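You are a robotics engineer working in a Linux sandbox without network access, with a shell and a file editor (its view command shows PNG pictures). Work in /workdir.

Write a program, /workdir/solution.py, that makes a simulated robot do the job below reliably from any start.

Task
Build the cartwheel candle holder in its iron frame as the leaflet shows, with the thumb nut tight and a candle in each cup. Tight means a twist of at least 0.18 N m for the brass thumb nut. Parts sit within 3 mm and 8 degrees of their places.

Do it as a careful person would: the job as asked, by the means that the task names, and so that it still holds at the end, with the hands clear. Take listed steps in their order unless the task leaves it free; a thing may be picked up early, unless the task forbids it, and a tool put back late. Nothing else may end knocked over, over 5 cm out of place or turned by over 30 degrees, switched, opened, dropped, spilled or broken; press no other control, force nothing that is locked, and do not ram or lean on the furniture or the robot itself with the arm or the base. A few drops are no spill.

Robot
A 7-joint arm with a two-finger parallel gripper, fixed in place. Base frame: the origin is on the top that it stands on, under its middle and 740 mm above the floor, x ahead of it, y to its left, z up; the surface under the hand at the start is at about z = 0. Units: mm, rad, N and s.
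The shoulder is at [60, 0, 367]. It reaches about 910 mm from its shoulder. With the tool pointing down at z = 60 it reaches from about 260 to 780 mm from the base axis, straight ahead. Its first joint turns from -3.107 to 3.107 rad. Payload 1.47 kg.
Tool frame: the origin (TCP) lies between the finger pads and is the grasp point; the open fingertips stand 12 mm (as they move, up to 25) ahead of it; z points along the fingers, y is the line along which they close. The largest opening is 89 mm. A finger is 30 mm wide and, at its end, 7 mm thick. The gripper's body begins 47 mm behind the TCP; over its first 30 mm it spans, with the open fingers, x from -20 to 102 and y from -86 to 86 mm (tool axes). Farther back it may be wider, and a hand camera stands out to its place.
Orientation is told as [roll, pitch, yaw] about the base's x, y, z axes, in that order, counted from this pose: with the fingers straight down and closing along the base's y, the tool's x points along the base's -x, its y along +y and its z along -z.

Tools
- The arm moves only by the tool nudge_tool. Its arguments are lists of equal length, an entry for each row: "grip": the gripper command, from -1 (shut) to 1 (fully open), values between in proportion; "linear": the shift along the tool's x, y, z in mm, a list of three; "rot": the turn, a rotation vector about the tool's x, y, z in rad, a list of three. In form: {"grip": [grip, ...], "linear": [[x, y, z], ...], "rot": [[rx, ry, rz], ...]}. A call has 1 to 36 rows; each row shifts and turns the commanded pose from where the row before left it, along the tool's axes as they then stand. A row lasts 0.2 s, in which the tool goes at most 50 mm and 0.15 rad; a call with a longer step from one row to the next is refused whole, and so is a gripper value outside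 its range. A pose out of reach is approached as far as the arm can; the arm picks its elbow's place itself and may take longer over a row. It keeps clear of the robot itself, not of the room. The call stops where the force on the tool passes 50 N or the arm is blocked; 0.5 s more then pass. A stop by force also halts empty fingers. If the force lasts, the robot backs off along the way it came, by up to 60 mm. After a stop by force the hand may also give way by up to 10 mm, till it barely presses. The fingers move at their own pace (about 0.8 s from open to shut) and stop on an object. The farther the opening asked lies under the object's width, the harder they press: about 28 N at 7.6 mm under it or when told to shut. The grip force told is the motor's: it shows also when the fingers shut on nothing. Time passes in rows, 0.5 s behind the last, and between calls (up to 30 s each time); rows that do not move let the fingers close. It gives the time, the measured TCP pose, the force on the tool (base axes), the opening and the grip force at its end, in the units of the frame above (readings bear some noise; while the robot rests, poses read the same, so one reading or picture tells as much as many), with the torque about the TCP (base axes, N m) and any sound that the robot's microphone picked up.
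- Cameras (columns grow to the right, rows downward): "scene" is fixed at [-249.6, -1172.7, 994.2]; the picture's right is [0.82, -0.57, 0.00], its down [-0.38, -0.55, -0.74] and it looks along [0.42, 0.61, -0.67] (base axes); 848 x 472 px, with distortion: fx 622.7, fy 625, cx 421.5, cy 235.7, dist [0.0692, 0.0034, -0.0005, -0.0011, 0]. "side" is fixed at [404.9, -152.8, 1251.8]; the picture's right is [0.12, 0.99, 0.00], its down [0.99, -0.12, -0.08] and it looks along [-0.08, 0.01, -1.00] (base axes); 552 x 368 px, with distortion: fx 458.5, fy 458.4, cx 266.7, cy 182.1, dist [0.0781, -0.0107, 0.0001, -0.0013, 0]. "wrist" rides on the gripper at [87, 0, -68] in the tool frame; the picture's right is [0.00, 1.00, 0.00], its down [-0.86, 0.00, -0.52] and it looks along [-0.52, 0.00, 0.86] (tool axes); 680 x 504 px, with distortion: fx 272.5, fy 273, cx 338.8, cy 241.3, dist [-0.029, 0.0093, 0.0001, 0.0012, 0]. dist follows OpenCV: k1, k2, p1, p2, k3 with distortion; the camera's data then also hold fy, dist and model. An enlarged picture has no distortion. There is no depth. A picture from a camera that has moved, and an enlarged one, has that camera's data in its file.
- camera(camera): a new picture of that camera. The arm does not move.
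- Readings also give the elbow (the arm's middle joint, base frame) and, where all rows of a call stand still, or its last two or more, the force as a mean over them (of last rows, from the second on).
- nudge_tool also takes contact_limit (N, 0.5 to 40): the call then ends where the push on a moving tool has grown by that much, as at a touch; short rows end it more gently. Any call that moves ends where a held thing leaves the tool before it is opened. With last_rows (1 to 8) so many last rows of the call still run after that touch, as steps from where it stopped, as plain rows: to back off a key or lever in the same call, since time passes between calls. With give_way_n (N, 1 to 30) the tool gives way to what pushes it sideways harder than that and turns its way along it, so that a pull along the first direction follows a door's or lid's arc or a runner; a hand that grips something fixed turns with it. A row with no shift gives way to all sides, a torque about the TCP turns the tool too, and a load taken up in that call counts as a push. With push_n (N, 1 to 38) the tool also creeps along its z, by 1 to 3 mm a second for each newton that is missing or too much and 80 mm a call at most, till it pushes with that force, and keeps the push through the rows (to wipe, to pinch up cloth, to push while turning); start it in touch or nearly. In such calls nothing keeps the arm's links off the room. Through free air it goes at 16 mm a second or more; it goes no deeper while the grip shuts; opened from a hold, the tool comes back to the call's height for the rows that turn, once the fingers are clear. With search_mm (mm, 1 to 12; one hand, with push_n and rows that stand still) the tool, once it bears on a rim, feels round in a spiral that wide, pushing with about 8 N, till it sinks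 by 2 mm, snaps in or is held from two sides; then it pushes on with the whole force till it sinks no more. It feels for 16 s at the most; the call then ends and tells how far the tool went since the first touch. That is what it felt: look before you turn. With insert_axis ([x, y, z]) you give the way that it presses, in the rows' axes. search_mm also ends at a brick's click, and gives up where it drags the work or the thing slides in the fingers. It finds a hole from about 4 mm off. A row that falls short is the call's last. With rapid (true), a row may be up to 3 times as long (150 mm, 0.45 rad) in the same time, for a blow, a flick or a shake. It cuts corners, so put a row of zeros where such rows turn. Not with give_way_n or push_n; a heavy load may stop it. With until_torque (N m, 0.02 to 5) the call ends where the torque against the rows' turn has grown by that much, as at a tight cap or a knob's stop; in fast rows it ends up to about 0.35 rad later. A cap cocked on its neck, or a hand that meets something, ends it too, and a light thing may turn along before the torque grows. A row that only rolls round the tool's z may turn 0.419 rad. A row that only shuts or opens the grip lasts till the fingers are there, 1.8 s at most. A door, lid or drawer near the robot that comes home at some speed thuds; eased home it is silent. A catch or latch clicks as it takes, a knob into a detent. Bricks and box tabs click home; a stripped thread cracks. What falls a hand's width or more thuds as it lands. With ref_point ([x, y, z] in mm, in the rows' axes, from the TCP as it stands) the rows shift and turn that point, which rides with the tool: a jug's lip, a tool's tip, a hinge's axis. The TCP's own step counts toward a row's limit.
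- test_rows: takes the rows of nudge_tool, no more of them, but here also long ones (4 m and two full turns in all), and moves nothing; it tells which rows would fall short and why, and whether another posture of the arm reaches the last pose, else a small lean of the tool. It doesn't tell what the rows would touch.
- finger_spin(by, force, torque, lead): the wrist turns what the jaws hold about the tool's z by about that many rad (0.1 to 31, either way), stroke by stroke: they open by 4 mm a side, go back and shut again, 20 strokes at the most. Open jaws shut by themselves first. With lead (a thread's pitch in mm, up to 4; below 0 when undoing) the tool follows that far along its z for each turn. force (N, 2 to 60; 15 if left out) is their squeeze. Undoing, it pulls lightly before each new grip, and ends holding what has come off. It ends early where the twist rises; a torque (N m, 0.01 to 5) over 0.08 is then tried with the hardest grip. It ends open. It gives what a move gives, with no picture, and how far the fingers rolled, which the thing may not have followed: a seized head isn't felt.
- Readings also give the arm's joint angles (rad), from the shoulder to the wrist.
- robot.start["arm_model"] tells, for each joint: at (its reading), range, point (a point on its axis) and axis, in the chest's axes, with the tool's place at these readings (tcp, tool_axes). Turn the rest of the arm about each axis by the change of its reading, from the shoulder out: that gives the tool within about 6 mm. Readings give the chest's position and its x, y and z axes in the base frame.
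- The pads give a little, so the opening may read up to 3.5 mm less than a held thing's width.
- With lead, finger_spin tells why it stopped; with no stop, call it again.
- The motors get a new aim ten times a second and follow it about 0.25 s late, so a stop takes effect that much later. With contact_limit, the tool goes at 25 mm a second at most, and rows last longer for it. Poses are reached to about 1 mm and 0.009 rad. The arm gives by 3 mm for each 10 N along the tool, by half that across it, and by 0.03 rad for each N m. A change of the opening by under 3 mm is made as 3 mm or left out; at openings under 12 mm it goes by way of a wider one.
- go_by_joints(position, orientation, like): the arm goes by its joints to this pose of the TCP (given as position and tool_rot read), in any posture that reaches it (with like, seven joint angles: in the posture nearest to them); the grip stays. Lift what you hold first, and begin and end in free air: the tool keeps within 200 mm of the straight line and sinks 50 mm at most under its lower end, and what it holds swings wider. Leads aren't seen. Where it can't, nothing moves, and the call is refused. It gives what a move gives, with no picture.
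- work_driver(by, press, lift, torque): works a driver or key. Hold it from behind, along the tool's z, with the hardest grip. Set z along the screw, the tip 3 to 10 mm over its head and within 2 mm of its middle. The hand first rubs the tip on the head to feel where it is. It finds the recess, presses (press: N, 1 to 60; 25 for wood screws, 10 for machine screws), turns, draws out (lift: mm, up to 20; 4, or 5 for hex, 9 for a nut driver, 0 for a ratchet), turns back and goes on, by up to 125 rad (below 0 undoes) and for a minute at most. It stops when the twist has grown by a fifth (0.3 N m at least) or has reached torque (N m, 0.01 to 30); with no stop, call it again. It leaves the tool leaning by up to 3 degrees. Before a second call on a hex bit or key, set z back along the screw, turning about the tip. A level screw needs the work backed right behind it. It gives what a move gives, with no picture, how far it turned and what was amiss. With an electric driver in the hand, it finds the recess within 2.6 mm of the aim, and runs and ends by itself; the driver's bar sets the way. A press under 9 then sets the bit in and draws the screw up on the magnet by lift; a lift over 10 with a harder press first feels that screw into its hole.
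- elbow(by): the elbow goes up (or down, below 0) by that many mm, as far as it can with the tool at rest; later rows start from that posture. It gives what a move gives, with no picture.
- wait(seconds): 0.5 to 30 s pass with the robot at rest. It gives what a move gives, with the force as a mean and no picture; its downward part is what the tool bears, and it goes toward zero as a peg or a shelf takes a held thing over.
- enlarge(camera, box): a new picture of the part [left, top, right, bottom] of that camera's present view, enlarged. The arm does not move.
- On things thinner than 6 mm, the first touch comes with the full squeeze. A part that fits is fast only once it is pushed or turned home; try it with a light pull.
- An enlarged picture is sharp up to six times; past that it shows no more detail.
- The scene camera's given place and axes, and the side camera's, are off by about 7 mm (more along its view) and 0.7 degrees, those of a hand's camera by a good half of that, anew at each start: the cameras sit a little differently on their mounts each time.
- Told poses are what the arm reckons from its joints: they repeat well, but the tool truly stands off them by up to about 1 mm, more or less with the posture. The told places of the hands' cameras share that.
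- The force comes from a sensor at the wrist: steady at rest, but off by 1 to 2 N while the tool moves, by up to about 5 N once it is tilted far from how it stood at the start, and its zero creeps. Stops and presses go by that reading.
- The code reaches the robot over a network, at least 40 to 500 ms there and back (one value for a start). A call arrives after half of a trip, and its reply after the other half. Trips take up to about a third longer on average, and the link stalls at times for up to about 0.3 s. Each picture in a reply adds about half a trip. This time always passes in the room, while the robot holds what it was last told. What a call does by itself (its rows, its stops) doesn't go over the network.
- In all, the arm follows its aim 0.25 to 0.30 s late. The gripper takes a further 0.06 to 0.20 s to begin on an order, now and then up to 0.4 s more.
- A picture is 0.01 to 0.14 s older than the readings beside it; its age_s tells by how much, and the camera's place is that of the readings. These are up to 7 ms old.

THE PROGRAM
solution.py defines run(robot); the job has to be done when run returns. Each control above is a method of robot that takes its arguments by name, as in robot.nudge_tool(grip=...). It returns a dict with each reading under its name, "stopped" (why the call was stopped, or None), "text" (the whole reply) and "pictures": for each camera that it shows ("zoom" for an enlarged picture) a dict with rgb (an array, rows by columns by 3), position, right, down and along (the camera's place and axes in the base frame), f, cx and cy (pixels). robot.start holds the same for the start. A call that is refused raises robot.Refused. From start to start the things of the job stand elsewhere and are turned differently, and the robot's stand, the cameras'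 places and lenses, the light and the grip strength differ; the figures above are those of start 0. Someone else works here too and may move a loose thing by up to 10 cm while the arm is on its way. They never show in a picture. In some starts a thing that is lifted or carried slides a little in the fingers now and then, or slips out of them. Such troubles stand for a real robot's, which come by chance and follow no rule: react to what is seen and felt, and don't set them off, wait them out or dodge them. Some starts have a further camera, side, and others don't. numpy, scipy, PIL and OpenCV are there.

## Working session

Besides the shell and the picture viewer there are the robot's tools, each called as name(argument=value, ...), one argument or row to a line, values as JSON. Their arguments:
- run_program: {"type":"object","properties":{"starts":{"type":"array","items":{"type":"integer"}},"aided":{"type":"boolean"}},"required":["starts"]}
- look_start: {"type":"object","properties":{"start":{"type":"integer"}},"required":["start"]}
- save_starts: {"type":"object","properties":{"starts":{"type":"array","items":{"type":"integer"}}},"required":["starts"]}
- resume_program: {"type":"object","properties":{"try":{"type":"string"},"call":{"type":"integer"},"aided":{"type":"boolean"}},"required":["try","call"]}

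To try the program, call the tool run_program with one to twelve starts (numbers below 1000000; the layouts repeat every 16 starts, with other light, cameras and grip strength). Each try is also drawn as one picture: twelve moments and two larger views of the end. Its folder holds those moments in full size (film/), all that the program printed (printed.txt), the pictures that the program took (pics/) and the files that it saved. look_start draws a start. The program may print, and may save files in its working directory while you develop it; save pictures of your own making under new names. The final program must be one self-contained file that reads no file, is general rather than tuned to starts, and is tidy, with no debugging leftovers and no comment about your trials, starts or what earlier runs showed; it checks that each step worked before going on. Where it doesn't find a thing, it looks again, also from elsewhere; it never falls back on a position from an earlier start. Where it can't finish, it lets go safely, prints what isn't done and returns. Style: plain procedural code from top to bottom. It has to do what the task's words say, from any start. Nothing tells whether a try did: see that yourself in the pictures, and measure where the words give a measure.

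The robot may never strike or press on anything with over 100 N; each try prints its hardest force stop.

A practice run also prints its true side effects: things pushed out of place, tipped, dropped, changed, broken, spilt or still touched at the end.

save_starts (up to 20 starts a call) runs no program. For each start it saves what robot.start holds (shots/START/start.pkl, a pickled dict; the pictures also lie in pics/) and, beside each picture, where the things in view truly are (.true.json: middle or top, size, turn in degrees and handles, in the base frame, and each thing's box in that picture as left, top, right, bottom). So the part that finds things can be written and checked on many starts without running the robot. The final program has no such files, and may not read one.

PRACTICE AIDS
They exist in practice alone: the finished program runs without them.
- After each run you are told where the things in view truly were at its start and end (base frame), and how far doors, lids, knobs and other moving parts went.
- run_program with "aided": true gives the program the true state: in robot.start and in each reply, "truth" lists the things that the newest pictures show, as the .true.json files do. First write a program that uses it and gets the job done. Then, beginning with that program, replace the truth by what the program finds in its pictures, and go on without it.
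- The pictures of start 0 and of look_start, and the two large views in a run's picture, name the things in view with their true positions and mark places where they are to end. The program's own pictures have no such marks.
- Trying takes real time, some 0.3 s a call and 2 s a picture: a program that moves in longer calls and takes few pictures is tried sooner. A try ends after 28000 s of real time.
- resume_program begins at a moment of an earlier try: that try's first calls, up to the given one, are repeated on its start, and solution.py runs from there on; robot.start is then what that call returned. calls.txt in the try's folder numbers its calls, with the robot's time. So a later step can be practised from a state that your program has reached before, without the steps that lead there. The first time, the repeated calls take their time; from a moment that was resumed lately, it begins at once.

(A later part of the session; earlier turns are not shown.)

```bash
cd /workdir && wc -l dev/src/*.py solution.py && for f in dev/src/*.py; do grep -v "#dbg" $f | awk -v f=$(basename $f) 'length>120{print f": "$0}'; done
```

```text
    78 dev/src/a_head.py
   201 dev/src/b0_shapes.py
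    25 dev/src/b1_hand.py
   133 dev/src/b_arm.py
   207 dev/src/c_cam.py
   252 dev/src/d_find.py
   367 dev/src/e_plan.py
   667 dev/src/f_work.py
  1890 solution.py
  3820 total
b0_shapes.py:     return solid("brass", lathe([(3, 0), (4, 1), (4, 12), (18, 12), (23.9, 15.3), (24.1, 16), (12.9, 13.5), (12.9, 34.3),
b0_shapes.py:     """It faces -x, with its origin under the middle of its lower edge. The whole has a foot and struts behind the page."""
b0_shapes.py:     faces += moved(shift(60), lathe([(63, 100), (55, 330)], 16)) + moved(shift(-100, 168), lathe([(32, 100), (32, 900)], 12))
b0_shapes.py:     return Record(kind=kind, shape=S.kinds[kind].shape, pose=pose, seat=None, score=0.0, share=0.0, evidence=0.0, tumbled=False)
b1_hand.py:             (-16, 16, min(pad, 10), pad + 18, -60, tip - 42), (-9, 9, 10, (pad + 18 + link) / 2 + 4, -80, (tip - 42 + link_z) / 2),
b1_hand.py:     return np.array(both + [(-26, 31, -52, 52, -100, -47), (-39, 39, -56, 56, -185, -100), (-45, 45, -45, 45, -300, -185),
b1_hand.py:                             (-58, -26, -19, 19, -122, -79), (72, 111, -24, 24, -104, -63), (31, 90, -12, 12, -130, -88)])
c_cam.py:     camera[:3, :3] = Rotation.from_matrix(np.array([picture[axis] for axis in ("right", "down", "along")]).T).as_matrix()
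c_cam.py:         founds = [edge_profiles(one, view, rest, about @ twist(state[:6]), reach) for one, _, rest in group for view in views]
d_find.py:     return mask | covered(view, [other for other in things_of("stand") + things_of("candle") if other is not thing] + pages) > 0
d_find.py:     """The leaflet is where dark drawings and blank paper lie at the right places and heights, and where its edges fit."""
d_find.py:     rows = {48: ([-100, 100], [-175, -25, 25, 175]), 125: ([-150, -50, 50, 150], [-230, 230]), 170: ([], [-150, -50, 50, 150]),
d_find.py:             tries.append(Record(kind="leaflet", shape=leaflet_shape(), pose=flat(*cells[cell], 0, yaw), seat=None, evidence=0))
d_find.py:             inside = silhouette(kind.shape, apply(poses[-1], kind.shape.tails)[:, :2] / cell + size, (2 * size + 1,) * 2)
d_find.py:     cells, heights = grid(spot, half, half / 16).reshape(-1, 2), np.arange(max(5, spot[2] - half), spot[2] + half, half / 16)
d_find.py:             filled += sample(cv2.filter2D(colour, -1, inside.astype(np.float32), borderType=cv2.BORDER_CONSTANT), pixels)
e_plan.py:     free = min((np.abs(points - middle[:, None]) - half[:, None]).max(0).min(initial=30) for middle, half in zip(middles, halves))
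e_plan.py:     """Whether the arm, starting in the posture q, can follow the poses with this much room. It avoids its mast itself."""
e_plan.py:     if len(direct) < 9 and is_free(direct, S.joints, gap, load, min(8, room(S.aim, gap, load) - 1, room(goal, gap, load) - 1)):
e_plan.py:     stopped = follow([P for A, B in zip([S.aim] + way, way) for P in between(A, B, 20 if S.load else 40, 0.14)] + [goal])
e_plan.py: # it sits in its seat, the tilts at which it may be put down, and the belts (height, width) by which it can be turned over.
e_plan.py:     """What it costs to grip or let go at the tool pose T, with this play for the fingers and this way out; None if it fails."""
e_plan.py:     elbow = 0.7 * abs(q[2]) + 1.5 * ramp(low[3], 1.0, 0.68) + 0.3 * ramp(q[3], 2.9, 3.1) + 8 * ramp(stretch(above), 215, 185)
e_plan.py:         found += [(2 * abs(lean), shift(z=sizes.low + 10 * np.cos(lean) + 15.5 * abs(np.sin(lean))) @ turn(lean * Y), sizes.width)
e_plan.py:     """The ways to grip the part: the tool's pose and its way out, the width, the open fingers' play and how it is then held.
e_plan.py:     A far spoke may be taken askew: the fingers turn it as they close. A lean that takes the camera low spoils its view."""
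e_plan.py:                         for tight, play in ((0, 18), (1, 9)) for oblique, way in [(0, Z), (2, -T[:3, 2])][:1 + (slant > 0.25)]]
e_plan.py:         key = (inverse(option.held)[slice(0, 3) if S.kinds[part.kind].period else 2].round(1) + 0.0).tobytes(), option.width
e_plan.py:     """A short slide of the frame over bare table that gets the cups' seats away from the robot's plate; None if none is needed."""
e_plan.py:     points = np.vstack([apply(thing.pose, thing.shape.cloud) for thing in S.things if thing is not frame and thing.seat is None])
e_plan.py:     """A loose part of this kind that the hand can get at, or else another loose part that is in the way of one; or None."""
f_work.py:         options.append(Record(tool=T, side=unit(eye - point), apart=0.7, cost=2 * hidden + cramped + 0.3 * abs(slant - 0.3)))
f_work.py:         views += look_from_above(apply(flat(*S.shoulder[:2], 0, azimuth), 490 * X), 590, [azimuth + PI / 2, azimuth + 1])
f_work.py:     """The frame, seen from several sides, tells how the camera sits on the hand. Returns the share of its edges seen."""
f_work.py:     """Lets go of the nut, rolls by about this angle to the start of a stroke and grips. Returns the twist read while idle."""
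f_work.py:         if part is None or part.kind == "nut" or is_locked(seat) or max(visible_share(part, view) for view in views) < 0.35:
f_work.py:         print("Not done:", ", ".join(f"{left.count(name)} x {name}" for name in PARTS if name in left), "still to be fitted.")
```

```bash
cd /workdir && cat dev/build.py dev/ed.py && cat dev/src/a_head.py dev/src/b0_shapes.py dev/src/b1_hand.py
```

```text
"""build.py [dev] [extra.py ...]: joins dev/src into solution.py; without 'dev' the debugging lines are left out."""
import sys,glob
args=sys.argv[1:]; dev='dev' in args
text=''.join(open(f).read() for f in sorted(glob.glob('/workdir/dev/src/*.py')))
if dev: text+=open('/workdir/dev/debug.py').read()
else: text=''.join(l for l in text.splitlines(True) if '#dbg' not in l)
for f in args:
    if f!='dev': text+='\n\n'+open(f).read()
open('/workdir/solution.py','w').write(text.rstrip()+'\n')
compile(text,'solution.py','exec'); print(len(text.splitlines()),'lines')
def edit(path,*pairs):
    p='/workdir/dev/src/'+path if '/' not in path else path; s=open(p).read()
    for old,new in zip(pairs[::2],pairs[1::2]):
        if isinstance(old,tuple):
            a=s.index(old[0]); b=s.index(old[1],a) if old[1] else len(s); s=s[:a]+new+s[b:]
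        else:
            assert s.count(old)==1,(s.count(old),old); s=s.replace(old,new)
    open(p,'w').write(s)
import heapq
from functools import lru_cache
from itertools import islice, product
from types import SimpleNamespace as Record

import cv2
import numpy as np
from scipy.spatial import cKDTree, distance
from scipy.spatial.transform import Rotation

PI = np.pi
X, Y, Z = np.eye(3)
DOWN = np.diag([-1.0, 1.0, -1.0, 1.0])      # fingers straight down, closing along the base's y

S = Record()                                # everything known about the robot and the table


class Trouble(Exception):
    """A step did not work."""


# ---------------------------------------------------------------- poses (4 x 4 matrices, mm)

def shift(x=0.0, y=0.0, z=0.0):
    T = np.eye(4)
    T[:3, 3] = x, y, z
    return T


def turn(vector):
    T = np.eye(4)
    T[:3, :3] = cv2.Rodrigues(np.array(vector, float))[0]
    return T


def flat(x, y, z, yaw):
    return shift(x, y, z) @ turn(yaw * Z)


def inverse(T):
    return np.linalg.inv(T)


def apply(T, points):
    return points @ T[:3, :3].T + T[:3, 3]


def rotvec(T):
    return Rotation.from_matrix(T[:3, :3]).as_rotvec()


def norm(v):
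    return np.linalg.norm(v, axis=-1)


def unit(v):
    return v / np.maximum(norm(v), 1e-9)[..., None]


def wrap(angle, period=2 * PI):
    return (angle + period / 2) % period - period / 2


def heading(T):
    return np.arctan2(T[1, 0], T[0, 0])


def halfway(A, B):
    return shift(*(B - A)[:3, 3] / 2) @ A @ turn(rotvec(inverse(A) @ B) / 2)


def between(A, B, step, angle):
    """Poses on the straight way from A to B, without A."""
    way, spin = B[:3, 3] - A[:3, 3], rotvec(inverse(A) @ B)
    n = int(max(1, np.ceil(norm(way) / step), np.ceil(norm(spin) / angle)))
    return [shift(*way * k / n) @ A @ turn(spin * k / n) for k in range(1, n + 1)]


# ---------------------------------------------------------------- solids

def arc(radius, first=0.0, last=None, n=32):
    """Points on an arc (degrees), or on a whole circle."""
    angles = np.linspace(first, first + 360 if last is None else last, n, endpoint=last is not None)
    return radius * np.c_[np.cos(np.radians(angles)), np.sin(np.radians(angles))]


def level(outline, z):
    return np.c_[np.array(outline, float), np.full(len(outline), z)]


def loft(*rings):
    """The faces of the solid through these anticlockwise rings."""
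    faces = [] if np.allclose(rings[0], rings[-1]) else [rings[0][::-1], rings[-1]]
    for a, b in zip(rings, rings[1:]):
        faces += list(np.stack([a, np.roll(a, -1, 0), np.roll(b, -1, 0), b], 1))
    return faces


def prism(outline, bottom, top):
    return loft(level(outline, bottom), level(outline, top))


def box(x0, x1, y0, y1, z0, z1):
    return prism([(x0, y0), (x1, y0), (x1, y1), (x0, y1)], z0, z1)


def lathe(profile, n=32):
    return loft(*[level(arc(radius, n=n), z) for radius, z in profile])


def moved(T, faces):
    return [apply(T, face) for face in faces]


def solid(material, faces, marks=(), spacing=2.5):
    """A shape with its faces, points along its edges and a cloud of points on it. Marks are loops seen on a face."""
    normals = unit(np.array([np.cross(face, np.roll(face, -1, 0)).sum(0) for face in faces]))
    sides = {}
    for face, normal in zip(faces, normals):
        for a, b in zip(face, np.roll(face, -1, 0)):
            sides.setdefault(frozenset([tuple(a.round(3)), tuple(b.round(3))]), []).append((a, b, normal))
    edges = [(*s[0], s[1][2], s[0][2] @ s[1][2] < 0.85) for s in sides.values() if len(s) == 2]
    for mark in marks:
        normal = unit(np.cross(mark, np.roll(mark, -1, 0)).sum(0))
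        edges += [(a, b, normal, normal, True) for a, b in zip(mark, np.roll(mark, -1, 0))]
    a, b, left, right, sharp = map(np.array, zip(*edges))
    counts = np.ceil(norm(b - a) / spacing).astype(int)
    edge = np.repeat(np.arange(len(a)), counts)
    points = a[edge] + (b - a)[edge] * np.concatenate([(np.arange(n) + 0.5) / n for n in counts])[:, None]
    cloud = [points, *faces]
    for p, q, r, s in (face for face in faces if len(face) == 4):
        u, v = np.meshgrid(*[np.linspace(0, 1, 2 + int(norm(side) / spacing / 2)) for side in (q - p, s - p)])
        cloud.append(p + np.c_[u.ravel(), v.ravel(), (u * v).ravel()] @ [q - p, s - p, p - q + r - s])
    cloud = np.vstack(cloud)
    cloud = cloud[np.unique((cloud / spacing).round(), axis=0, return_index=True)[1]]
    middle = (cloud.min(0) + cloud.max(0)) / 2
    return Record(material=material, normals=normals, starts=np.cumsum([0] + [len(face) for face in faces[:-1]]),
                  tails=np.vstack(faces), heads=np.vstack([np.roll(face, -1, 0) for face in faces]),
                  points=points, along=unit(b - a)[edge], left=left[edge], right=right[edge], sharp=sharp[edge],
                  weight=(norm(b - a) / counts / spacing)[edge], cloud=cloud, middle=middle,
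                  radius=norm(cloud - middle).max())


def behind(shape, pose, eye, points):
    """Which of the points the shape hides from the eye."""
    eye, rays = apply(inverse(pose), eye), (points - eye) @ pose[:3, :3]
    nearest = np.clip(rays @ (shape.middle - eye) / norm(rays) ** 2, 0, 1)
    hidden = norm(eye + rays * nearest[:, None] - shape.middle) < shape.radius
    if hidden.any():
        rays, tails, heads = rays[hidden], shape.tails - eye, shape.heads - eye
        across = np.cross(rays, [0.31, 0.83, 0.46])
        above = across @ heads.T > 0
        crossing = ((across @ tails.T > 0) != above) & ((rays @ np.cross(tails, heads).T > 0) == above)
        slope = rays @ shape.normals.T
        depth = (tails[shape.starts] * shape.normals).sum(1) / np.minimum(slope, -1e-9)
        hidden[hidden] = (np.logical_xor.reduceat(crossing, shape.starts, 1) & (slope < 0) & (depth > 0)
                          & (depth < 1 - 0.6 / norm(rays)[:, None])).any(1)
    return hidden


# ---------------------------------------------------------------- the kit

SHEET = turn(PI / 6 * Y) @ turn(-PI / 2 * Z) @ turn(PI / 2 * X)       # the leaflet's page leans back by 30 degrees


def frame_shape():
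    faces = lathe([(120, 10), (144.5, 10), (144.5, 25), (141.6, 25), (141.5, 13), (120, 13), (120, 10)], 72)
    faces += prism(arc(27), 10, 13)
    faces += loft(*[level(arc(radius, 30, n=6), z) for radius, z in ((9.24, 13), (9.24, 29.5), (4.9, 37))])
    faces += lathe([(4, 37), (4, 62.3), (3.2, 63.5)], 16)
    roof = [(-4.1, 13), (4.1, 13), (4.1, 29.5), (1.1, 35.3), (-1.1, 35.3), (-4.1, 29.5)]
    divider = moved(turn(PI / 2 * Z) @ turn(PI / 2 * X), prism(roof, 114, 141.5))
    for angle in (60, 180, 300):
        faces += moved(turn(np.radians(angle) * Z), box(25, 120, -9, 9, 10, 12.9) + divider)
    return solid("iron", faces, spacing=4)


def rim_shape():
    """Its origin is the wheel's middle, level with its underside."""
    def ends(radius):
        return 60 - np.degrees(np.arcsin(4.35 / radius))
    outer, side = arc(140, -ends(140), ends(140), 25), np.degrees(np.arcsin(6.35 / 112))
    inner = [arc(112, ends(112), 30 + side, 6), arc(112, 30 - side, side - 30, 12), arc(112, -30 - side, -ends(112), 6)]
    notch = [apply(turn(angle * Z), level([(126, 6.35), (126, -6.35)], 0))[:, :2] for angle in (PI / 6, -PI / 6)]
    faces = prism(np.vstack([outer, *inner]), 0, 13)
    faces += prism(np.vstack([outer, inner[0], notch[0], inner[1], notch[1], inner[2]]), 13, 26)
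    return solid("wood", faces, [level(arc(4.4, n=16) + (126, 0), 26)])


def hub_shape():
    side = np.degrees(np.arcsin(6.35 / 28))
    lobes = [arc(28, angle + side, angle + 60 - side, 5) for angle in range(0, 360, 60)]
    slots = [apply(turn(k * PI / 3 * Z), level([(15, -6.35), (15, 6.35)], 0))[:, :2] for k in range(6)]
    faces = prism(np.vstack(lobes), 0, 13) + prism(np.vstack([np.vstack(pair) for pair in zip(slots, lobes)]), 13, 26)
    return solid("wood", faces, [level(arc(9.6, n=6), 26)])


def spoke_shape():
    """It lies along x, with its origin in its middle."""
    def section(half, chamfer, z):
        h, c = half, half - chamfer
        return level([(h, -c), (h, c), (c, h), (-c, h), (-h, c), (-h, -c), (-c, -h), (c, -h)], z)
    half = [(7.5, 3, 41), (6, 1.2, 41), (6, 1.2, 53.8), (4.8, 0.5, 55)]
    rings = [section(h, c, -z) for h, c, z in half[::-1]] + [section(h, c, z) for h, c, z in half]
    return solid("wood", moved(turn(PI / 2 * Y), loft(*rings)))


def washer_shape():
    return solid("iron", lathe([(28, 0), (28, 3), (11, 3), (11, 13), (4.5, 13), (4.5, 0.5)], 48))


def nut_shape():
    return solid("brass", lathe([(9, 0), (9, 6), (14, 6), (14, 16), (10.7, 20.1), (5.5, 21.6), (0.5, 22)], 40))


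def cup_shape():
    return solid("brass", lathe([(3, 0), (4, 1), (4, 12), (18, 12), (23.9, 15.3), (24.1, 16), (12.9, 13.5), (12.9, 34.3),
                                 (14.7, 36), (12.3, 36), (11.45, 32.5), (11.45, 16)], 40))


def candle_shape():
    return solid("wax", lathe([(10.9, 0), (10.9, 85), (9.05, 94), (1.2, 102), (0.7, 102.1), (0.7, 106.6)]))


def block_shape():
    """Its two rows of holes run along y."""
    return solid("pine", box(-62.5, 62.5, -110, 110, 0, 20), spacing=4)


@lru_cache(None)
def leaflet_shape(whole=True):
    """It faces -x, with its origin under the middle of its lower edge. The whole has a foot and struts behind the page."""
    panels = [(x, x + 100.5, y, y + 87.5) for x in (-201, -100.5, 0, 100.5) for y in (99, 186.5)]
    marks = [box(*panel, -1, 0)[1] for panel in panels + [(-201, 0, 11, 99), (0, 201, 11, 99)]]
    page, back = moved(SHEET, box(-210, 210, 3, 305, -3, 0)), box(6, 160, -210, 210, 0, 3)
    for y in (-125, 129):
        back += moved(shift(y=y) @ turn(PI / 2 * X), prism([(8, 3.1), (158, 3.1), (150, 250)], 0, 4))
    return solid("table", page + back if whole else page, moved(SHEET, marks), spacing=5)


def stand_shape():
    """The robot's own foot, plate, first link and mast."""
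    faces = lathe([(125, 0), (125, 70)], 24) + box(-138, 138, -130, 217, 70, 100)
    faces += moved(shift(60), lathe([(63, 100), (55, 330)], 16)) + moved(shift(-100, 168), lathe([(32, 100), (32, 900)], 12))
    return solid("iron", faces, spacing=5)


def read_kit():
    """Each kind of thing: how many there are, the turn after which it looks the same, and the ways it may rest."""
    def kind(shape, count, period, *rests):
        poses = [shift(*-apply(turn(tilt * Y), shape.middle)[:2], z) @ turn(tilt * Y) for tilt, z in rests or [(0, 0)]]
        return Record(shape=shape, count=count, period=np.radians(period), rests=poses)
    S.kinds = dict(frame=kind(frame_shape(), 1, 120), block=kind(block_shape(), 1, 180), rim=kind(rim_shape(), 3, 360),
                   hub=kind(hub_shape(), 1, 60), spoke=kind(spoke_shape(), 6, 180, (0, 7.5)),
                   candle=kind(candle_shape(), 3, 0, (0, 0), (PI / 2, 11)), nut=kind(nut_shape(), 1, 0),
                   cup=kind(cup_shape(), 3, 0, (0, 0), (0.68, 1.9)), washer=kind(washer_shape(), 1, 0))
    S.things = [Record(kind="stand", shape=stand_shape(), pose=np.eye(4), seat=None)]


def make_thing(kind, pose):
    return Record(kind=kind, shape=S.kinds[kind].shape, pose=pose, seat=None, score=0.0, share=0.0, evidence=0.0, tumbled=False)


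def forget(thing):
    S.things = [other for other in S.things if other is not thing]


def things_of(kind):
    return [thing for thing in S.things if thing.kind == kind]


def loose(kind):
    return [thing for thing in things_of(kind) if thing.seat is None and thing is not S.load]


def missing(kind):
    return len(things_of(kind)) < S.kinds[kind].count


# ---------------------------------------------------------------- the hand

def fingertip(gap):
    """How far the fingertips stand ahead of the TCP."""
    return float(np.interp(gap, [0, 13, 27, 40, 54, 71, 89], [24.6, 25.1, 25.2, 24.2, 22.2, 18.5, 12.3]))


def hand_boxes(gap):
    """Boxes (x0, x1, y0, y1, z0, z1) in the tool frame that hold the hand; the first four are the fingers."""
    tip, pad = fingertip(gap), gap / 2
    link, link_z = (np.interp(gap, [0, 27, 40, 62, 89], v) for v in ([52, 65, 70, 78, 86], [-38, -44, -48, -55, -68]))
    side = [(-15.5, 15.5, pad, pad + 7.5, tip - 9, tip), (-15.5, 15.5, pad, pad + 14.5, tip - 42, tip - 9),
            (-16, 16, min(pad, 10), pad + 18, -60, tip - 42), (-9, 9, 10, (pad + 18 + link) / 2 + 4, -80, (tip - 42 + link_z) / 2),
            (-9, 9, 0, link + 2, -105, link_z)]
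    both = [(x0, x1, *sorted((s * y0, s * y1)), z0, z1) for x0, x1, y0, y1, z0, z1 in side for s in (1, -1)]
    return np.array(both + [(-26, 31, -52, 52, -100, -47), (-39, 39, -56, 56, -185, -100), (-45, 45, -45, 45, -300, -185),
                            (-58, -26, -19, 19, -122, -79), (72, 111, -24, 24, -104, -63), (31, 90, -12, 12, -130, -88)])


@lru_cache(None)
def hand_shape(gap):
    """What of the hand can hide things from its camera."""
    return solid("iron", [face for b in hand_boxes(gap)[:11] for face in box(*(b + [-2, 2, -1, 1, -2, 2]))], spacing=50)
```

```bash
cd /workdir && cat dev/src/b_arm.py dev/src/c_cam.py
```

```text
# ---------------------------------------------------------------- the arm's kinematics

def read_arm_model():
    model, chest = S.robot.start["arm_model"], np.array(S.robot.start["chest position"])
    tool = shift(*(chest + model["tcp"]))
    tool[:3, :3] = Rotation.from_matrix(np.array(model["tool_axes"]).T).as_matrix()
    S.arm = Record(at=np.array(model["at"]), points=chest + model["point"], tool=tool,
                   axes=unit(np.array(model["axis"])), limits=np.array(model["range"]) + [0.1, -0.1])
    S.arm.limits[3, 0] = 0.68               # the elbow is never quite straight
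    S.shoulder = S.arm.points[0]


def azimuth_of(point):
    return np.arctan2(point[1] - S.shoulder[1], point[0] - S.shoulder[0])


def radius_of(point):
    return norm(point[..., :2] - S.shoulder[:2])


def forward(q):
    """The tool's pose at the joint angles q, and each joint's place and axis."""
    T, points, axes = np.eye(4), [], []
    for point, axis, angle in zip(S.arm.points, S.arm.axes, q - S.arm.at):
        points.append(apply(T, point))
        axes.append(T[:3, :3] @ axis)
        step = turn(axis * angle)
        step[:3, 3] = point - step[:3, :3] @ point
        T = T @ step
    return T @ S.arm.tool, np.array(points), np.array(axes)


def wrist_of(T):
    return apply(T, -247 * Z)


def stretch(T):
    return norm(wrist_of(T) - S.shoulder)


def out_of_reach(T):
    return not 178 < stretch(T) < 722


def posture(T, q=None, swing=0.0):
    """Joint angles for the tool pose T, near q or else with the elbow up and swung aside; None if out of reach."""
    low, high = S.arm.limits.T
    if out_of_reach(T):
        return None
    if q is None:
        q = np.array([azimuth_of(wrist_of(T)) - 0.7 * swing, 0.1, swing, 1.7, 0, 1.3, 0])
        q[6] = heading(inverse(forward(q)[0]) @ T)
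    q = np.clip(q, low, high)
    for _ in range(40):
        now, points, axes = forward(q)
        error = np.r_[(T - now)[:3, 3] / 300, rotvec(T @ inverse(now))]
        if norm(error) < 2e-4:
            return q
        J = np.c_[np.cross(axes, now[:3, 3] - points) / 300, axes].T
        ease = np.array([1, 1, 0.05, 1, 1, 1, 1])
        for _ in range(2):
            step = ease * (J.T @ np.linalg.solve(J * ease @ J.T + 1e-4 * np.eye(6), error))
            ease = ease * ((q + step > low) & (q + step < high) | (q > low) & (q < high))
        q = np.clip(q + step * min(1, 0.4 / np.abs(step).max(initial=1e-9)), low, high)
    return None


# ---------------------------------------------------------------- the robot's controls

def note(reply):
    """Keeps the readings of a reply."""
    S.tool = shift(*reply["position"])
    S.tool[:3, :3] = Rotation.from_euler("xyz", reply["tool_rot"]).as_matrix() @ DOWN[:3, :3]
    S.joints = np.array(reply["joint angles"])
    S.gap, S.twist = reply["finger_gap"], reply["moment"][2]
    S.force = np.array(reply["ft_force"])  #dbg
    debug_reply(reply)  #dbg
    return reply


def rows_for(poses):
    steps = [inverse(A) @ B for A, B in zip([S.aim] + poses, poses)]
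    return dict(grip=[float(np.clip(S.opening / 44.4 - 1, -1, 1))] * len(steps),
                linear=[step[:3, 3].tolist() for step in steps],
                rot=[rotvec(step).tolist() for step in steps])


def arrived(goal, slack):
    return norm((S.tool - goal)[:3, 3]) < slack and norm(rotvec(inverse(goal) @ S.tool)) < slack / 100


def follow(poses, **options):
    """Moves the tool through the poses, a row each. Returns why it stopped short, or None.

    The rows are relative, so the pose that the arm is thought to aim at is drawn towards the readings."""
    for first in range(0, len(poses), 36):
        some = poses[first:first + 36]
        stopped = note(S.robot.nudge_tool(**rows_for(some), **options))["stopped"]
        S.aim = S.tool if stopped else some[-1]
        if stopped:
            return stopped
    if arrived(S.aim, 8):
        S.aim = halfway(S.aim, S.tool)
    return None


def move(T, step=40.0, **options):
    return follow(between(S.aim, T, step, 0.14), **options)


def roll(angle, **options):
    """Turns the tool about its own axis."""
    steps = np.linspace(0, angle, 2 + int(abs(angle) / 0.4))[1:]
    return follow([S.aim @ turn(step * Z) for step in steps], **options)


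def set_opening(opening):
    S.opening = opening
    follow([S.aim])


def straighten(azimuth):
    """Takes the arm, which is high above the table, by its joints to its usual posture with the elbow up."""
    T = high_pose(azimuth)
    angles = Rotation.from_matrix((T @ DOWN)[:3, :3]).as_euler("xyz")
    try:
        reply = S.robot.go_by_joints(position=T[:3, 3].tolist(), orientation=angles.tolist(), like=posture(T).tolist())
    except S.robot.Refused:
        return
    S.aim = S.tool if note(reply)["stopped"] else T
    follow([S.aim])


# ---------------------------------------------------------------- the wrist camera

def read_camera_model():
    picture = S.robot.start["pictures"]["wrist"]
    camera = shift(*picture["position"])
    camera[:3, :3] = Rotation.from_matrix(np.array([picture[axis] for axis in ("right", "down", "along")]).T).as_matrix()
    S.mount = inverse(S.tool) @ camera
    S.told_mount = S.mount  #dbg
    S.lens = Record(size=np.array(picture["rgb"].shape[1::-1]), f=picture["f"],
                    centre=np.array([picture["cx"], picture["cy"]]))


def make_view(rgb, f, centre, tool, gap):
    tones = cv2.GaussianBlur(np.sqrt(rgb.astype(np.float32) / 255), (0, 0), 0.8)
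    return Record(rgb=rgb, tones=tones, f=f, centre=np.array(centre), tool=tool, gap=gap)


def photograph(points, margin):
    """An enlarged picture from the wrist camera that shows the points and this many mm around them."""
    seen = apply(inverse(S.tool @ S.mount), np.atleast_2d(points))
    depth = np.maximum(seen[:, 2:], 40)
    low = (S.lens.centre + S.lens.f * (seen[:, :2] - margin) / depth).min(0).clip(0, S.lens.size)
    high = (S.lens.centre + S.lens.f * (seen[:, :2] + margin) / depth).max(0).clip(0, S.lens.size)
    half = max(0.2, ((high - low) / S.lens.size).max()) * S.lens.size / 2
    middle = np.clip((low + high) / 2, half, S.lens.size - half)
    window = np.rint(np.r_[middle - half, middle + half]).astype(int).tolist()
    picture = S.robot.enlarge(camera="wrist", box=window)["pictures"]["zoom"]
    view = make_view(np.array(picture["rgb"]), picture["f"], (picture["cx"], picture["cy"]), S.tool, S.gap)
    debug_view(view)  #dbg
    return view


def project(view, points):
    """Pixels and depths of points in the base frame."""
    seen = apply(inverse(view.tool @ S.mount), points)
    return view.centre + view.f * seen[..., :2] / np.maximum(seen[..., 2:], 1), seen[..., 2]


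def in_picture(view, pixels, margin=3):
    return ((pixels > margin) & (pixels < np.array(view.rgb.shape[1::-1]) - 1 - margin)).all(-1)


def sample(image, pixels):
    return cv2.remap(image, pixels.astype(np.float32), None, cv2.INTER_LINEAR, borderMode=cv2.BORDER_REPLICATE)


def pose_to_see(point, reach, yaw, slant=0.0):
    """The tool pose that has the point in the clear upper half of the picture, seen at this slant from above."""
    camera = flat(*point, yaw - PI / 2) @ turn((PI - slant) * X) @ shift(z=-reach) @ turn(-0.28 * X)
    return camera @ inverse(S.mount)


def ramp(value, none, full):
    return np.clip((value - none) / (full - none), 0, 1)


def likeness(material, tones):
    """How much (0 to 1) these colours look like the material."""
    red, green, blue = np.moveaxis(np.log((tones ** 2 + 0.012) / S.white), -1, 0)
    warm, yellow = red - blue, 2 * green - red - blue
    if material == "iron":
        return ramp(warm, 0.45, 0.3) * ramp(red, -0.7, -1.1)
    if material == "table":
        return ramp(np.abs(warm), 0.35, 0.2) * ramp(red, -0.9, -0.5) * ramp(yellow, 0.3, 0.15)
    if material == "pine":
        return ramp(warm, 0.25, 0.35) * ramp(warm, 0.68, 0.55) * ramp(red, -0.8, -0.4)
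    golden = ramp(yellow / np.maximum(warm, 0.4), 0.17, 0.3)
    return ramp(warm, 0.42, 0.62) * dict(wood=1 - golden, brass=golden, wax=golden * ramp(warm, 1.6, 1.25))[material]


def silhouette(shape, corners, size, used=None):
    """The pixels that the shape covers when the corners of its faces lie at these pixels."""
    mask = np.zeros(size, np.uint8)
    corners, ends = np.rint(np.clip(corners, -1e4, 1e4) * 8).astype(np.int32), np.r_[shape.starts[1:], len(corners)]
    for start, end in np.c_[shape.starts, ends][slice(None) if used is None else used].tolist():
        cv2.fillPoly(mask, [corners[start:end]], 1, shift=3)
    return mask


# ---------------------------------------------------------------- fitting shapes to the edges in pictures

def in_sight(view, points, things):
    """Which points lie in the picture, hidden neither by the things nor by the hand."""
    pixels, depth = project(view, points)
    seen, eye = in_picture(view, pixels) & (depth > 20), (view.tool @ S.mount)[:3, 3]
    for thing in [Record(shape=hand_shape(round(view.gap)), pose=view.tool), *things]:
        seen[seen] = ~behind(thing.shape, thing.pose, eye, points[seen])
    return seen


def visible_edges(thing, view, others):
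    """Points on the thing's edges that this view should show, with their directions and weights."""
    shape = thing.shape
    rays = (inverse(thing.pose) @ view.tool @ S.mount)[:3, 3] - shape.points
    left, right = (rays * shape.left).sum(1) > 0, (rays * shape.right).sum(1) > 0
    points = apply(thing.pose, shape.points)
    index = np.flatnonzero(((left != right) | left & shape.sharp) & in_picture(view, project(view, points)[0]))
    index = index[::1 + len(index) // 900]
    index = index[in_sight(view, points[index], [*others, thing])]
    return points[index], shape.along[index] @ thing.pose[:3, :3].T, shape.weight[index], (left != right)[index]


def edge_profiles(thing, view, others, about, reach):
    """The contrast across each visible edge point, and how the point moves with the thing and with the camera."""
    points, along, weights, turning = visible_edges(thing, view, others)
    if len(points) < 8:
        return None
    camera = view.tool @ S.mount
    pixels, depth = project(view, points)
    tangent = unit(project(view, points + 0.1 * along)[0] - pixels)
    normal = tangent @ [[0, 1], [-1, 0]]
    scale = view.f / np.median(depth)
    half = int(2 * max(2.5, reach * scale)) + 1
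    line = pixels[:, None] + normal[:, None] * np.arange(-half - 6, half + 7)[:, None] / 2
    tones = sum(sample(view.tones, line + k * tangent[:, None]) for k in (-2, 0, 2)) / 3
    mask = silhouette(thing.shape, project(view, apply(thing.pose, thing.shape.tails))[0], view.rgb.shape[:2])
    before, after = sample(mask, pixels[:, None] + normal[:, None] * [[-3], [3]]).T.astype(int)
    outline = turning * (before - after)
    like = cv2.blur(likeness(thing.shape.material, tones), (5, 1))
    gain = np.clip(0.5 + 0.7 * outline[:, None] * (like[:, 2:-10] - like[:, 10:-2]), 0, 1)
    push = np.c_[normal, -(normal * (pixels - view.centre)).sum(1) / view.f] * (view.f / depth)[:, None]
    local = push @ camera[:3, :3].T @ about[:3, :3]
    rates = np.c_[local, np.cross(apply(inverse(about), points), local),
                  -push, -np.cross(apply(inverse(camera), points), push)]
    return Record(contrast=norm(tones[:, 7:-5] - tones[:, 5:-7]), gain=gain, rates=rates, scale=scale, half=half,
                  weights=weights * np.where(outline, 1, 0.5 * before * after), outline=outline != 0)


def nearest_edges(found):
    """How far (pixels) the picture's edge lies from each edge point, and how clear it is."""
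    contrast, rows = found.contrast, np.arange(len(found.contrast))
    peaks = (contrast[:, 1:-1] >= contrast[:, 2:]) & (contrast[:, 1:-1] > contrast[:, :-2])
    offsets = np.arange(1 - found.half, found.half)
    best = (peaks * np.sqrt(contrast * found.gain ** 2)[:, 1:-1] * np.exp(-(offsets / found.half) ** 2)).argmax(1)
    a, b, c = (contrast[rows, best + k] for k in range(3))
    fraction = np.clip((a - c) / np.minimum(2 * (a - 2 * b + c), -1e-9), -0.5, 0.5)
    clear = (b * found.gain[rows, best + 1]) ** 2
    return (offsets[best] + fraction) / 2, peaks[rows, best] * clear / (clear + 0.012 ** 2)


def twist(step):
    return shift(*step[:3]) @ turn(step[3:])


def fit(thing, views, spread, about=None, others=None, riders=(), mount_spread=np.zeros(6)):
    """Moves the thing's pose onto the edges in the views and returns the share of its edges that are seen there.

    spread tells how far it may be off along and about the axes of the pose `about` (by default the base's axes
    at its middle), mount_spread the same for the camera on its mount. The riders move with the thing.
    The thing's evidence grows with each of its edges that is seen and falls with each that is not."""
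    about = shift(*centre_of(thing)) if about is None else about
    group = [(one, one.pose, [other for other in (S.things if others is None else others) if other is not one])
             for one in (thing, *riders)]
    spread, state, mount = np.r_[spread, mount_spread], np.zeros(12), S.mount
    doubt = 2.5 * max(spread[:3].max(), spread[3:6].max() * thing.shape.radius / 2, spread[6:9].max())
    share = 0.0
    for stage, reach in enumerate((doubt, min(doubt / 2, 2), min(doubt / 4, 1), 0.5, 0.4)):
        founds = [edge_profiles(one, view, rest, about @ twist(state[:6]), reach) for one, _, rest in group for view in views]
        founds = [found for found in founds if found]
        if not founds:
            return 0.0
        if stage == 0:
            state = best_guess(founds, spread)
        else:
            offsets, clear = np.hstack([nearest_edges(found) for found in founds])
            rates = np.vstack([found.rates for found in founds]) * spread
            outline = np.concatenate([found.outline for found in founds])
            weights = np.concatenate([found.weights for found in founds]) * np.where(outline, 1, stage / 4) + 1e-9
            noise = np.concatenate([np.full(len(f.weights), np.hypot(0.4, f.scale * reach / 4)) for f in founds])
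            prior, step = state / np.maximum(spread, 1e-12), np.zeros(12)
            for _ in range(6):
                misfit = (offsets - rates @ step) / noise
                w = weights * clear / (1 + misfit ** 2) / noise ** 2 * min(1, 60 * len(founds) / weights.sum())
                step = np.linalg.solve(rates.T * w @ rates + np.eye(12), rates.T * w @ offsets - prior)
            state = state + step * spread
            hits = clear * (np.abs(misfit) < 2)
            share, thing.evidence = np.average(hits, weights=weights * (0.3 + outline)), (hits - 0.25) @ weights
        for one, first, _ in group:
            one.pose = about @ twist(state[:6]) @ inverse(about) @ first
        S.mount = mount @ twist(state[6:])
    return share


def best_guess(founds, spread):
    """Among many guesses, the step that brings most edge points onto contrast."""
    draws = np.random.default_rng(0).normal(size=(1200, 12))
    guesses = np.zeros((1, 12))
    for width in (1.1, 0.4, 0.15):
        guesses = np.vstack([guesses, np.repeat(guesses, 1200 // len(guesses), 0) + width * draws * (spread > 0)])
        merit = 0
        for found in founds:
            some = slice(None, None, 1 + len(found.weights) // 250)
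            contrast = (found.gain * found.contrast / (found.contrast + 0.05))[some]
            blur = max(0.5, width * found.half / 12)
            contrast = np.pad(cv2.GaussianBlur(contrast, (0, 1), blur), ((0, 0), (1, 1)))
            cells = np.rint(2 * (guesses * spread) @ found.rates[some].T).astype(int) + found.half + 1
            cells = np.clip(cells, 0, contrast.shape[1] - 1)
            merit += contrast[np.arange(len(contrast)), cells] @ found.weights[some] * some.step
        merit = merit * (1 - 0.004 * (guesses ** 2).sum(1))
        guesses = guesses[np.argsort(-merit)[:30]]
    return guesses[0] * spread


def centre_of(thing):
    return apply(thing.pose, thing.shape.middle)
```

```bash
cd /workdir && cat dev/src/d_find.py
```

```text
# ---------------------------------------------------------------- finding things

def read_white(views):
    """The table's colour: the commonest bright grey."""
    colours = np.vstack([view.tones[::8, ::8].reshape(-1, 3) for view in views]) ** 2
    S.white = np.median(colours[(colours.min(1) > 0.35) & (colours.min(1) > 0.8 * colours.max(1))], 0)


def covered(view, things):
    """The pixels of the view that show the hand or one of the things."""
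    mask = np.zeros(view.rgb.shape[:2], np.uint8)
    for thing in [Record(shape=hand_shape(round(view.gap)), pose=view.tool), *things]:
        pixels, depth = project(view, apply(thing.pose, thing.shape.tails))
        if in_picture(view, pixels, -300).any():
            mask |= silhouette(thing.shape, pixels, mask.shape, np.minimum.reduceat(depth, thing.shape.starts) > 5)
    return mask


def blind(view, thing):
    """The pixels that tell nothing of the thing: they show the robot, the leaflet's page or something of its colour."""
    material = thing.shape.material
    alike = ("brass", "wax") if material in ("brass", "wax") else (material,)
    mask = covered(view, [other for other in S.things if other is not thing and other.shape.material in alike])
    if material == "iron":
        mask = mask > covered(view, [other for other in S.things if other.seat and other.shape.material == "wood"])
    pages = [Record(shape=leaflet_shape(False), pose=leaflet.pose) for leaflet in things_of("leaflet")]
    return mask | covered(view, [other for other in things_of("stand") + things_of("candle") if other is not thing] + pages) > 0


def plan_view(views, images, cells, z):
    """The images laid out on the level z, each cell mostly from the view that sees it most steeply."""
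    points = np.dstack([cells, np.full(cells.shape[:2], z)]).astype(np.float32)
    total, weights = 0, 1e-12
    for view, image in zip(views, images):
        pixels = project(view, points)[0]
        steep = unit((view.tool @ S.mount)[:3, 3] - points)[..., 2]
        values = sample(image, pixels)
        weight = in_picture(view, pixels, 0) * np.isfinite(values) * steep ** 16
        total, weights = total + weight * np.nan_to_num(values), weights + weight
    return (total / weights).astype(np.float32)


def grid(middle, half, cell):
    steps = np.arange(-half, half + 1, cell)
    return np.stack(np.meshgrid(middle[0] + steps, middle[1] + steps), -1)


def find_leaflet(views):
    """The leaflet is where dark drawings and blank paper lie at the right places and heights, and where its edges fit."""
    rows = {48: ([-100, 100], [-175, -25, 25, 175]), 125: ([-150, -50, 50, 150], [-230, 230]), 170: ([], [-150, -50, 50, 150]),
            225: ([-150, -50, 50, 150], []), 288: ([-170, -110, -50, 50, 110, 170], [])}
    cells, inks = grid(S.shoulder, 900, 6), []
    for view in views:
        red = cv2.resize(view.tones[..., 0], None, fx=0.5, fy=0.5, interpolation=cv2.INTER_AREA)
        ink = np.minimum(cv2.morphologyEx(red, cv2.MORPH_BLACKHAT, np.ones((17, 17))), 0.2)
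        inks.append(cv2.resize(cv2.GaussianBlur(ink, (0, 0), 5), view.rgb.shape[1::-1]))
    layers = {up: plan_view(views, inks, cells, apply(SHEET, up * Y)[2]) for up in rows}
    guesses = []
    for yaw in np.arange(-PI, PI, 0.04):
        score = 0
        for up, (dark, blank) in rows.items():
            for side in dark + blank:
                offset = np.rint(apply(turn(yaw * Z) @ SHEET, np.array([side, up, 0]))[1::-1] / -6).astype(int)
                score = score + np.roll(np.minimum(layers[up], 0.08), offset, (0, 1)) * (1 if side in dark else -1)
        guesses.append((score.max(), yaw, np.unravel_index(score.argmax(), score.shape)))
    tries = []
    for score, yaw, cell in sorted(guesses, reverse=True):
        if len(tries) < 6 and all(abs(wrap(yaw - heading(tried.pose))) > 0.25 for tried in tries):
            tries.append(Record(kind="leaflet", shape=leaflet_shape(), pose=flat(*cells[cell], 0, yaw), seat=None, evidence=0))
            for doubt in (8, 4, 2):
                share = fit(tries[-1], views, [doubt, doubt, 0, 0, 0, doubt / 200])
            debug_say("leaflet", tries[-1].pose[:2, 3], yaw, score, share, tries[-1].evidence)  #dbg
    return max(tries, key=lambda tried: tried.evidence)


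def yaws_for(kind, rest, step):
    """The turns to try for a thing that rests this way."""
    period = kind.period if rest[2, 2] > 0.99 else 2 * PI
    return np.linspace(0, period, max(1, int(period * kind.shape.radius / step)), endpoint=False)


def candidates(name, views, masks, middle, half, cell=3.0):
    """Poses, the best first, at which the kind's outline is filled with its colour and has little of it around."""
    kind, cells = S.kinds[name], grid(middle, half, cell)
    images = [np.where(mask, np.nan, likeness(kind.shape.material, view.tones)).astype(np.float32)
              for view, mask in zip(views, masks)]
    grounds = [np.maximum(covered(view, S.things), likeness("table", view.tones)).astype(np.float32) for view in views]
    z = min(15, kind.shape.middle[2] + kind.rests[0][2, 3])
    colour = plan_view(views, images, cells, z)
    clutter = np.maximum(colour, 0.7 - plan_view(views, grounds, cells, z))
    size = int(kind.shape.radius / cell) + 7
    best, poses, which = np.zeros_like(colour), [], np.zeros(colour.shape, int)
    for rest in kind.rests:
        for yaw in yaws_for(kind, rest, 9):
            poses.append(turn(yaw * Z) @ rest)
            inside = silhouette(kind.shape, apply(poses[-1], kind.shape.tails)[:, :2] / cell + size, (2 * size + 1,) * 2)
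            around = cv2.dilate(inside, np.ones((9, 9))) - cv2.dilate(inside, np.ones((3, 3)))
            score = cv2.filter2D(colour, -1, inside / inside.sum()) - cv2.filter2D(clutter, -1, around / around.sum())
            which[score > best], best = len(poses) - 1, np.maximum(best, score)
    peaks = np.argwhere((best == cv2.dilate(best, np.ones((9, 9)))) & (best > 0.3))
    peaks = sorted(map(tuple, peaks), key=lambda peak: -best[peak])
    return [shift(*cells[peak]) @ poses[which[peak]] for peak in peaks[:kind.count + 5]]


def visible_share(thing, view):
    points = apply(thing.pose, thing.shape.cloud[::1 + len(thing.shape.cloud) // 60])
    return in_sight(view, points, [other for other in S.things if other is not thing and other.kind != "block"]).mean()


def steepness(thing, view):
    return unit((view.tool @ S.mount)[:3, 3] - centre_of(thing))[2]


def best_views(thing, views, count=3):
    """The views that show most of the thing."""
    seen = [visible_share(thing, view) * max(0.6, steepness(thing, view)) for view in views]
    return [views[i] for i in np.argsort(seen)[::-1][:count] if seen[i] > max(0.2, 0.6 * max(seen))]


def presence(thing, views):
    """How well (0 to 1) the thing's outline in the views is filled with its colour, with none of it around."""
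    sums = np.full(5, 1e-9)
    for view in views:
        pixels, depth = project(view, apply(thing.pose, thing.shape.tails))
        if depth.min() < 20 or not in_picture(view, pixels).any():
            continue
        width = 2 * int(6 * view.f / depth.mean()) + 1
        inside = silhouette(thing.shape, pixels, view.rgb.shape[:2])
        around = cv2.dilate(inside, np.ones((width, width))) > inside
        clear = ~blind(view, thing)
        filled, spilled = (likeness(thing.shape.material, view.tones[clear & (mask > 0)]) for mask in (inside, around))
        sums += filled.sum(), len(filled), spilled.sum(), len(spilled), inside.sum()
    return sums[0] / max(sums[1], 0.6 * sums[4]) * (1 - sums[2] / sums[3]) ** (1 if thing.kind == "frame" else 2)


def refit(thing, views, doubt):
    """Slides and turns a resting thing onto its picture; returns how sure it is that it is there."""
    kind = S.kinds[thing.kind]
    spin = 0 if thing.pose[2, 2] > 0.99 and not kind.period else doubt * min(0.05, 1.5 / kind.shape.radius)
    if thing.kind == "rim" and doubt > 2:
        fit(thing, views, [doubt, doubt, 0, 0, 0, spin])
        fit(thing, views, [0, 0, 0, 0, 0, doubt / 25], about=thing.pose)
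    thing.share = fit(thing, views, [doubt, doubt, 0, 0, 0, spin])
    if thing.kind == "cup":
        thing.share = fit(thing, views, [1.5, 1.5, 0.5, 0, 0, spin / 3])
    thing.score = thing.share ** 0.25 * presence(thing, views)
    return thing.score


def merit(thing):
    return thing.score * thing.share


def settle(name, pose, views):
    """The thing of this kind that fits the views best near the pose, in any of the ways that it may rest."""
    kind, poses = S.kinds[name], [pose]
    views = best_views(make_thing(name, pose), views)
    x, y, _ = apply(pose, kind.shape.middle)
    if name == "hub":
        poses += [pose @ turn(angle * Z) for angle in (-PI / 9, PI / 9)]
    if name == "cup" and pose[2, 3] < 5:
        poses = [flat(x, y, 0, yaw) @ rest for rest in kind.rests for yaw in yaws_for(kind, rest, 20)]
    tries = [make_thing(name, pose) for pose in poses]
    for thing in tries:
        if refit(thing, views, 4) < 0.2:
            break
    return max(tries, key=merit)


def block_seats(name):
    """Where the block holds candles and cups."""
    z = dict(candle=5, cup=10.5).get(name)
    return [block.pose @ shift(x, y, z) for block in things_of("block") for x in (-35, 35) for y in (-80, 0, 80) if z]


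def least_score(name):
    """The score from which a thing is believed. Thin bars, and what is partly covered by other things, score low."""
    return dict(frame=0.15, block=0.3).get(name, 0.47)


def find(name, views, middle, half):
    """Adds the things of this kind that the views show and that are not known yet."""
    def accept(poses):
        for thing in sorted((settle(name, pose, views) for pose in poses), key=lambda thing: -thing.score):
            debug_find(thing)  #dbg
            if missing(name) and min(thing.score, presence(thing, best_views(thing, views))) > least_score(name):
                S.things.append(thing)
    if missing(name):
        accept(block_seats(name))
    if missing(name):
        known = [thing for thing in S.things if thing.kind != "block"]
        accept(candidates(name, views, [covered(view, known) for view in views], middle, half))


def attitudes(name, step):
    """Turns, about this far apart, that a thing of this kind may have when it lies anyhow."""
    if name in ("rim", "spoke"):
        tilts = np.arange(0, 0.8, step) if name == "spoke" else np.arange(-0.5, 0.6, step)
        rolls = [-0.13, 0, 0.13] if name == "rim" and step < 0.3 else [0]
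        return [turn(yaw * Z) @ turn(side * X + tilt * Y) for tilt in tilts for side in rolls
                for yaw in np.arange(0, 2 * PI, step / 2)]
    return [turn(yaw * Z) @ turn(tilt * Y) for tilt in np.linspace(0, PI, 1 + round(PI / step))
            for yaw in np.linspace(0, 2 * PI, 1 + int(2 * PI * np.sin(tilt) / step), endpoint=False)]


def match_outlines(name, views, spot, half, step):
    """Poses near the spot, in any attitude and the best first, whose outlines in the views hold most of the colour."""
    shape = S.kinds[name].shape
    cells, heights = grid(spot, half, half / 16).reshape(-1, 2), np.arange(max(5, spot[2] - half), spot[2] + half, half / 16)
    places, layers, matches = np.stack([level(cells, z) for z in heights]), [], []
    for view in views:
        middle, depth = project(view, spot)
        zoom = min(1, 30 / shape.radius * depth / view.f)
        colour = np.where(blind(view, make_thing(name, None)), 0, likeness(shape.material, view.tones) - 0.4)
        colour = cv2.resize(colour.astype(np.float32), None, fx=zoom, fy=zoom, interpolation=cv2.INTER_AREA)
        layers.append((view, colour, middle, zoom, (project(view, places)[0] + 0.5) * zoom - 0.5))
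    for attitude in attitudes(name, step):
        pose, filled = attitude @ shift(*-shape.middle), 0
        corners = apply(pose, shape.tails)
        for view, colour, middle, zoom, pixels in layers:
            inside = silhouette(shape, (project(view, spot + corners)[0] - middle) * zoom + 35, (71, 71))
            filled += sample(cv2.filter2D(colour, -1, inside.astype(np.float32), borderType=cv2.BORDER_CONSTANT), pixels)
        filled[heights + corners[:, 2].min() < -3] = -np.inf
        matches.append((filled.max(), shift(*places[np.unravel_index(filled.argmax(), filled.shape)]) @ pose))
    return [pose for _, pose in sorted(matches, key=lambda match: -match[0])]


def make_out(name, views, spot):
    """The thing of this kind, lying anyhow near the spot, that fits the views best."""
    kind = S.kinds[name]
    spot = apply(match_outlines(name, views, spot * [1, 1, 0] + 40 * Z, 50, 0.5)[0], kind.shape.middle)
    spins = dict(hub=[0 * Z, 0.35 * Z, -0.35 * Z], spoke=[0 * X, 0.5 * X, -0.5 * X]).get(name, [0 * Z])
    tries = [make_thing(name, pose @ turn(spin))
             for pose in match_outlines(name, views, spot, 16, 0.25)[:9 // len(spins)] for spin in spins]
    levers = np.sqrt(kind.shape.cloud.var(0).sum() - kind.shape.cloud.var(0))
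    for thing in tries:
        for doubt in (3, 3, 1.5, 0.8):
            spread = np.r_[[doubt] * 3, doubt / np.maximum(levers, 20)]
            thing.share = fit(thing, views, spread, about=thing.pose @ shift(*kind.shape.middle))
        thing.score, thing.tumbled = thing.share ** 0.25 * presence(thing, views), True

    def belief(thing):
        sunk = -apply(thing.pose, kind.shape.cloud)[:, 2].min()
        debug_say("      try", centre_of(thing), thing.pose[:3, 2], thing.score, thing.share, thing.evidence, sunk)  #dbg
        return thing.evidence * thing.score * ramp(sunk, 6, 2.5) * (1 if thing.tumbled else 1.15)
    best = max(tries, key=belief)
    axis = best.pose[:3, 2]
    for rest in kind.rests:
        yaw = heading(best.pose) if kind.period else np.arctan2(axis[1], axis[0])
        tries.append(make_thing(name, flat(*centre_of(best)[:2], 0, yaw) @ rest))
        refit(tries[-1], views, 2)
    return max(tries, key=belief)
```

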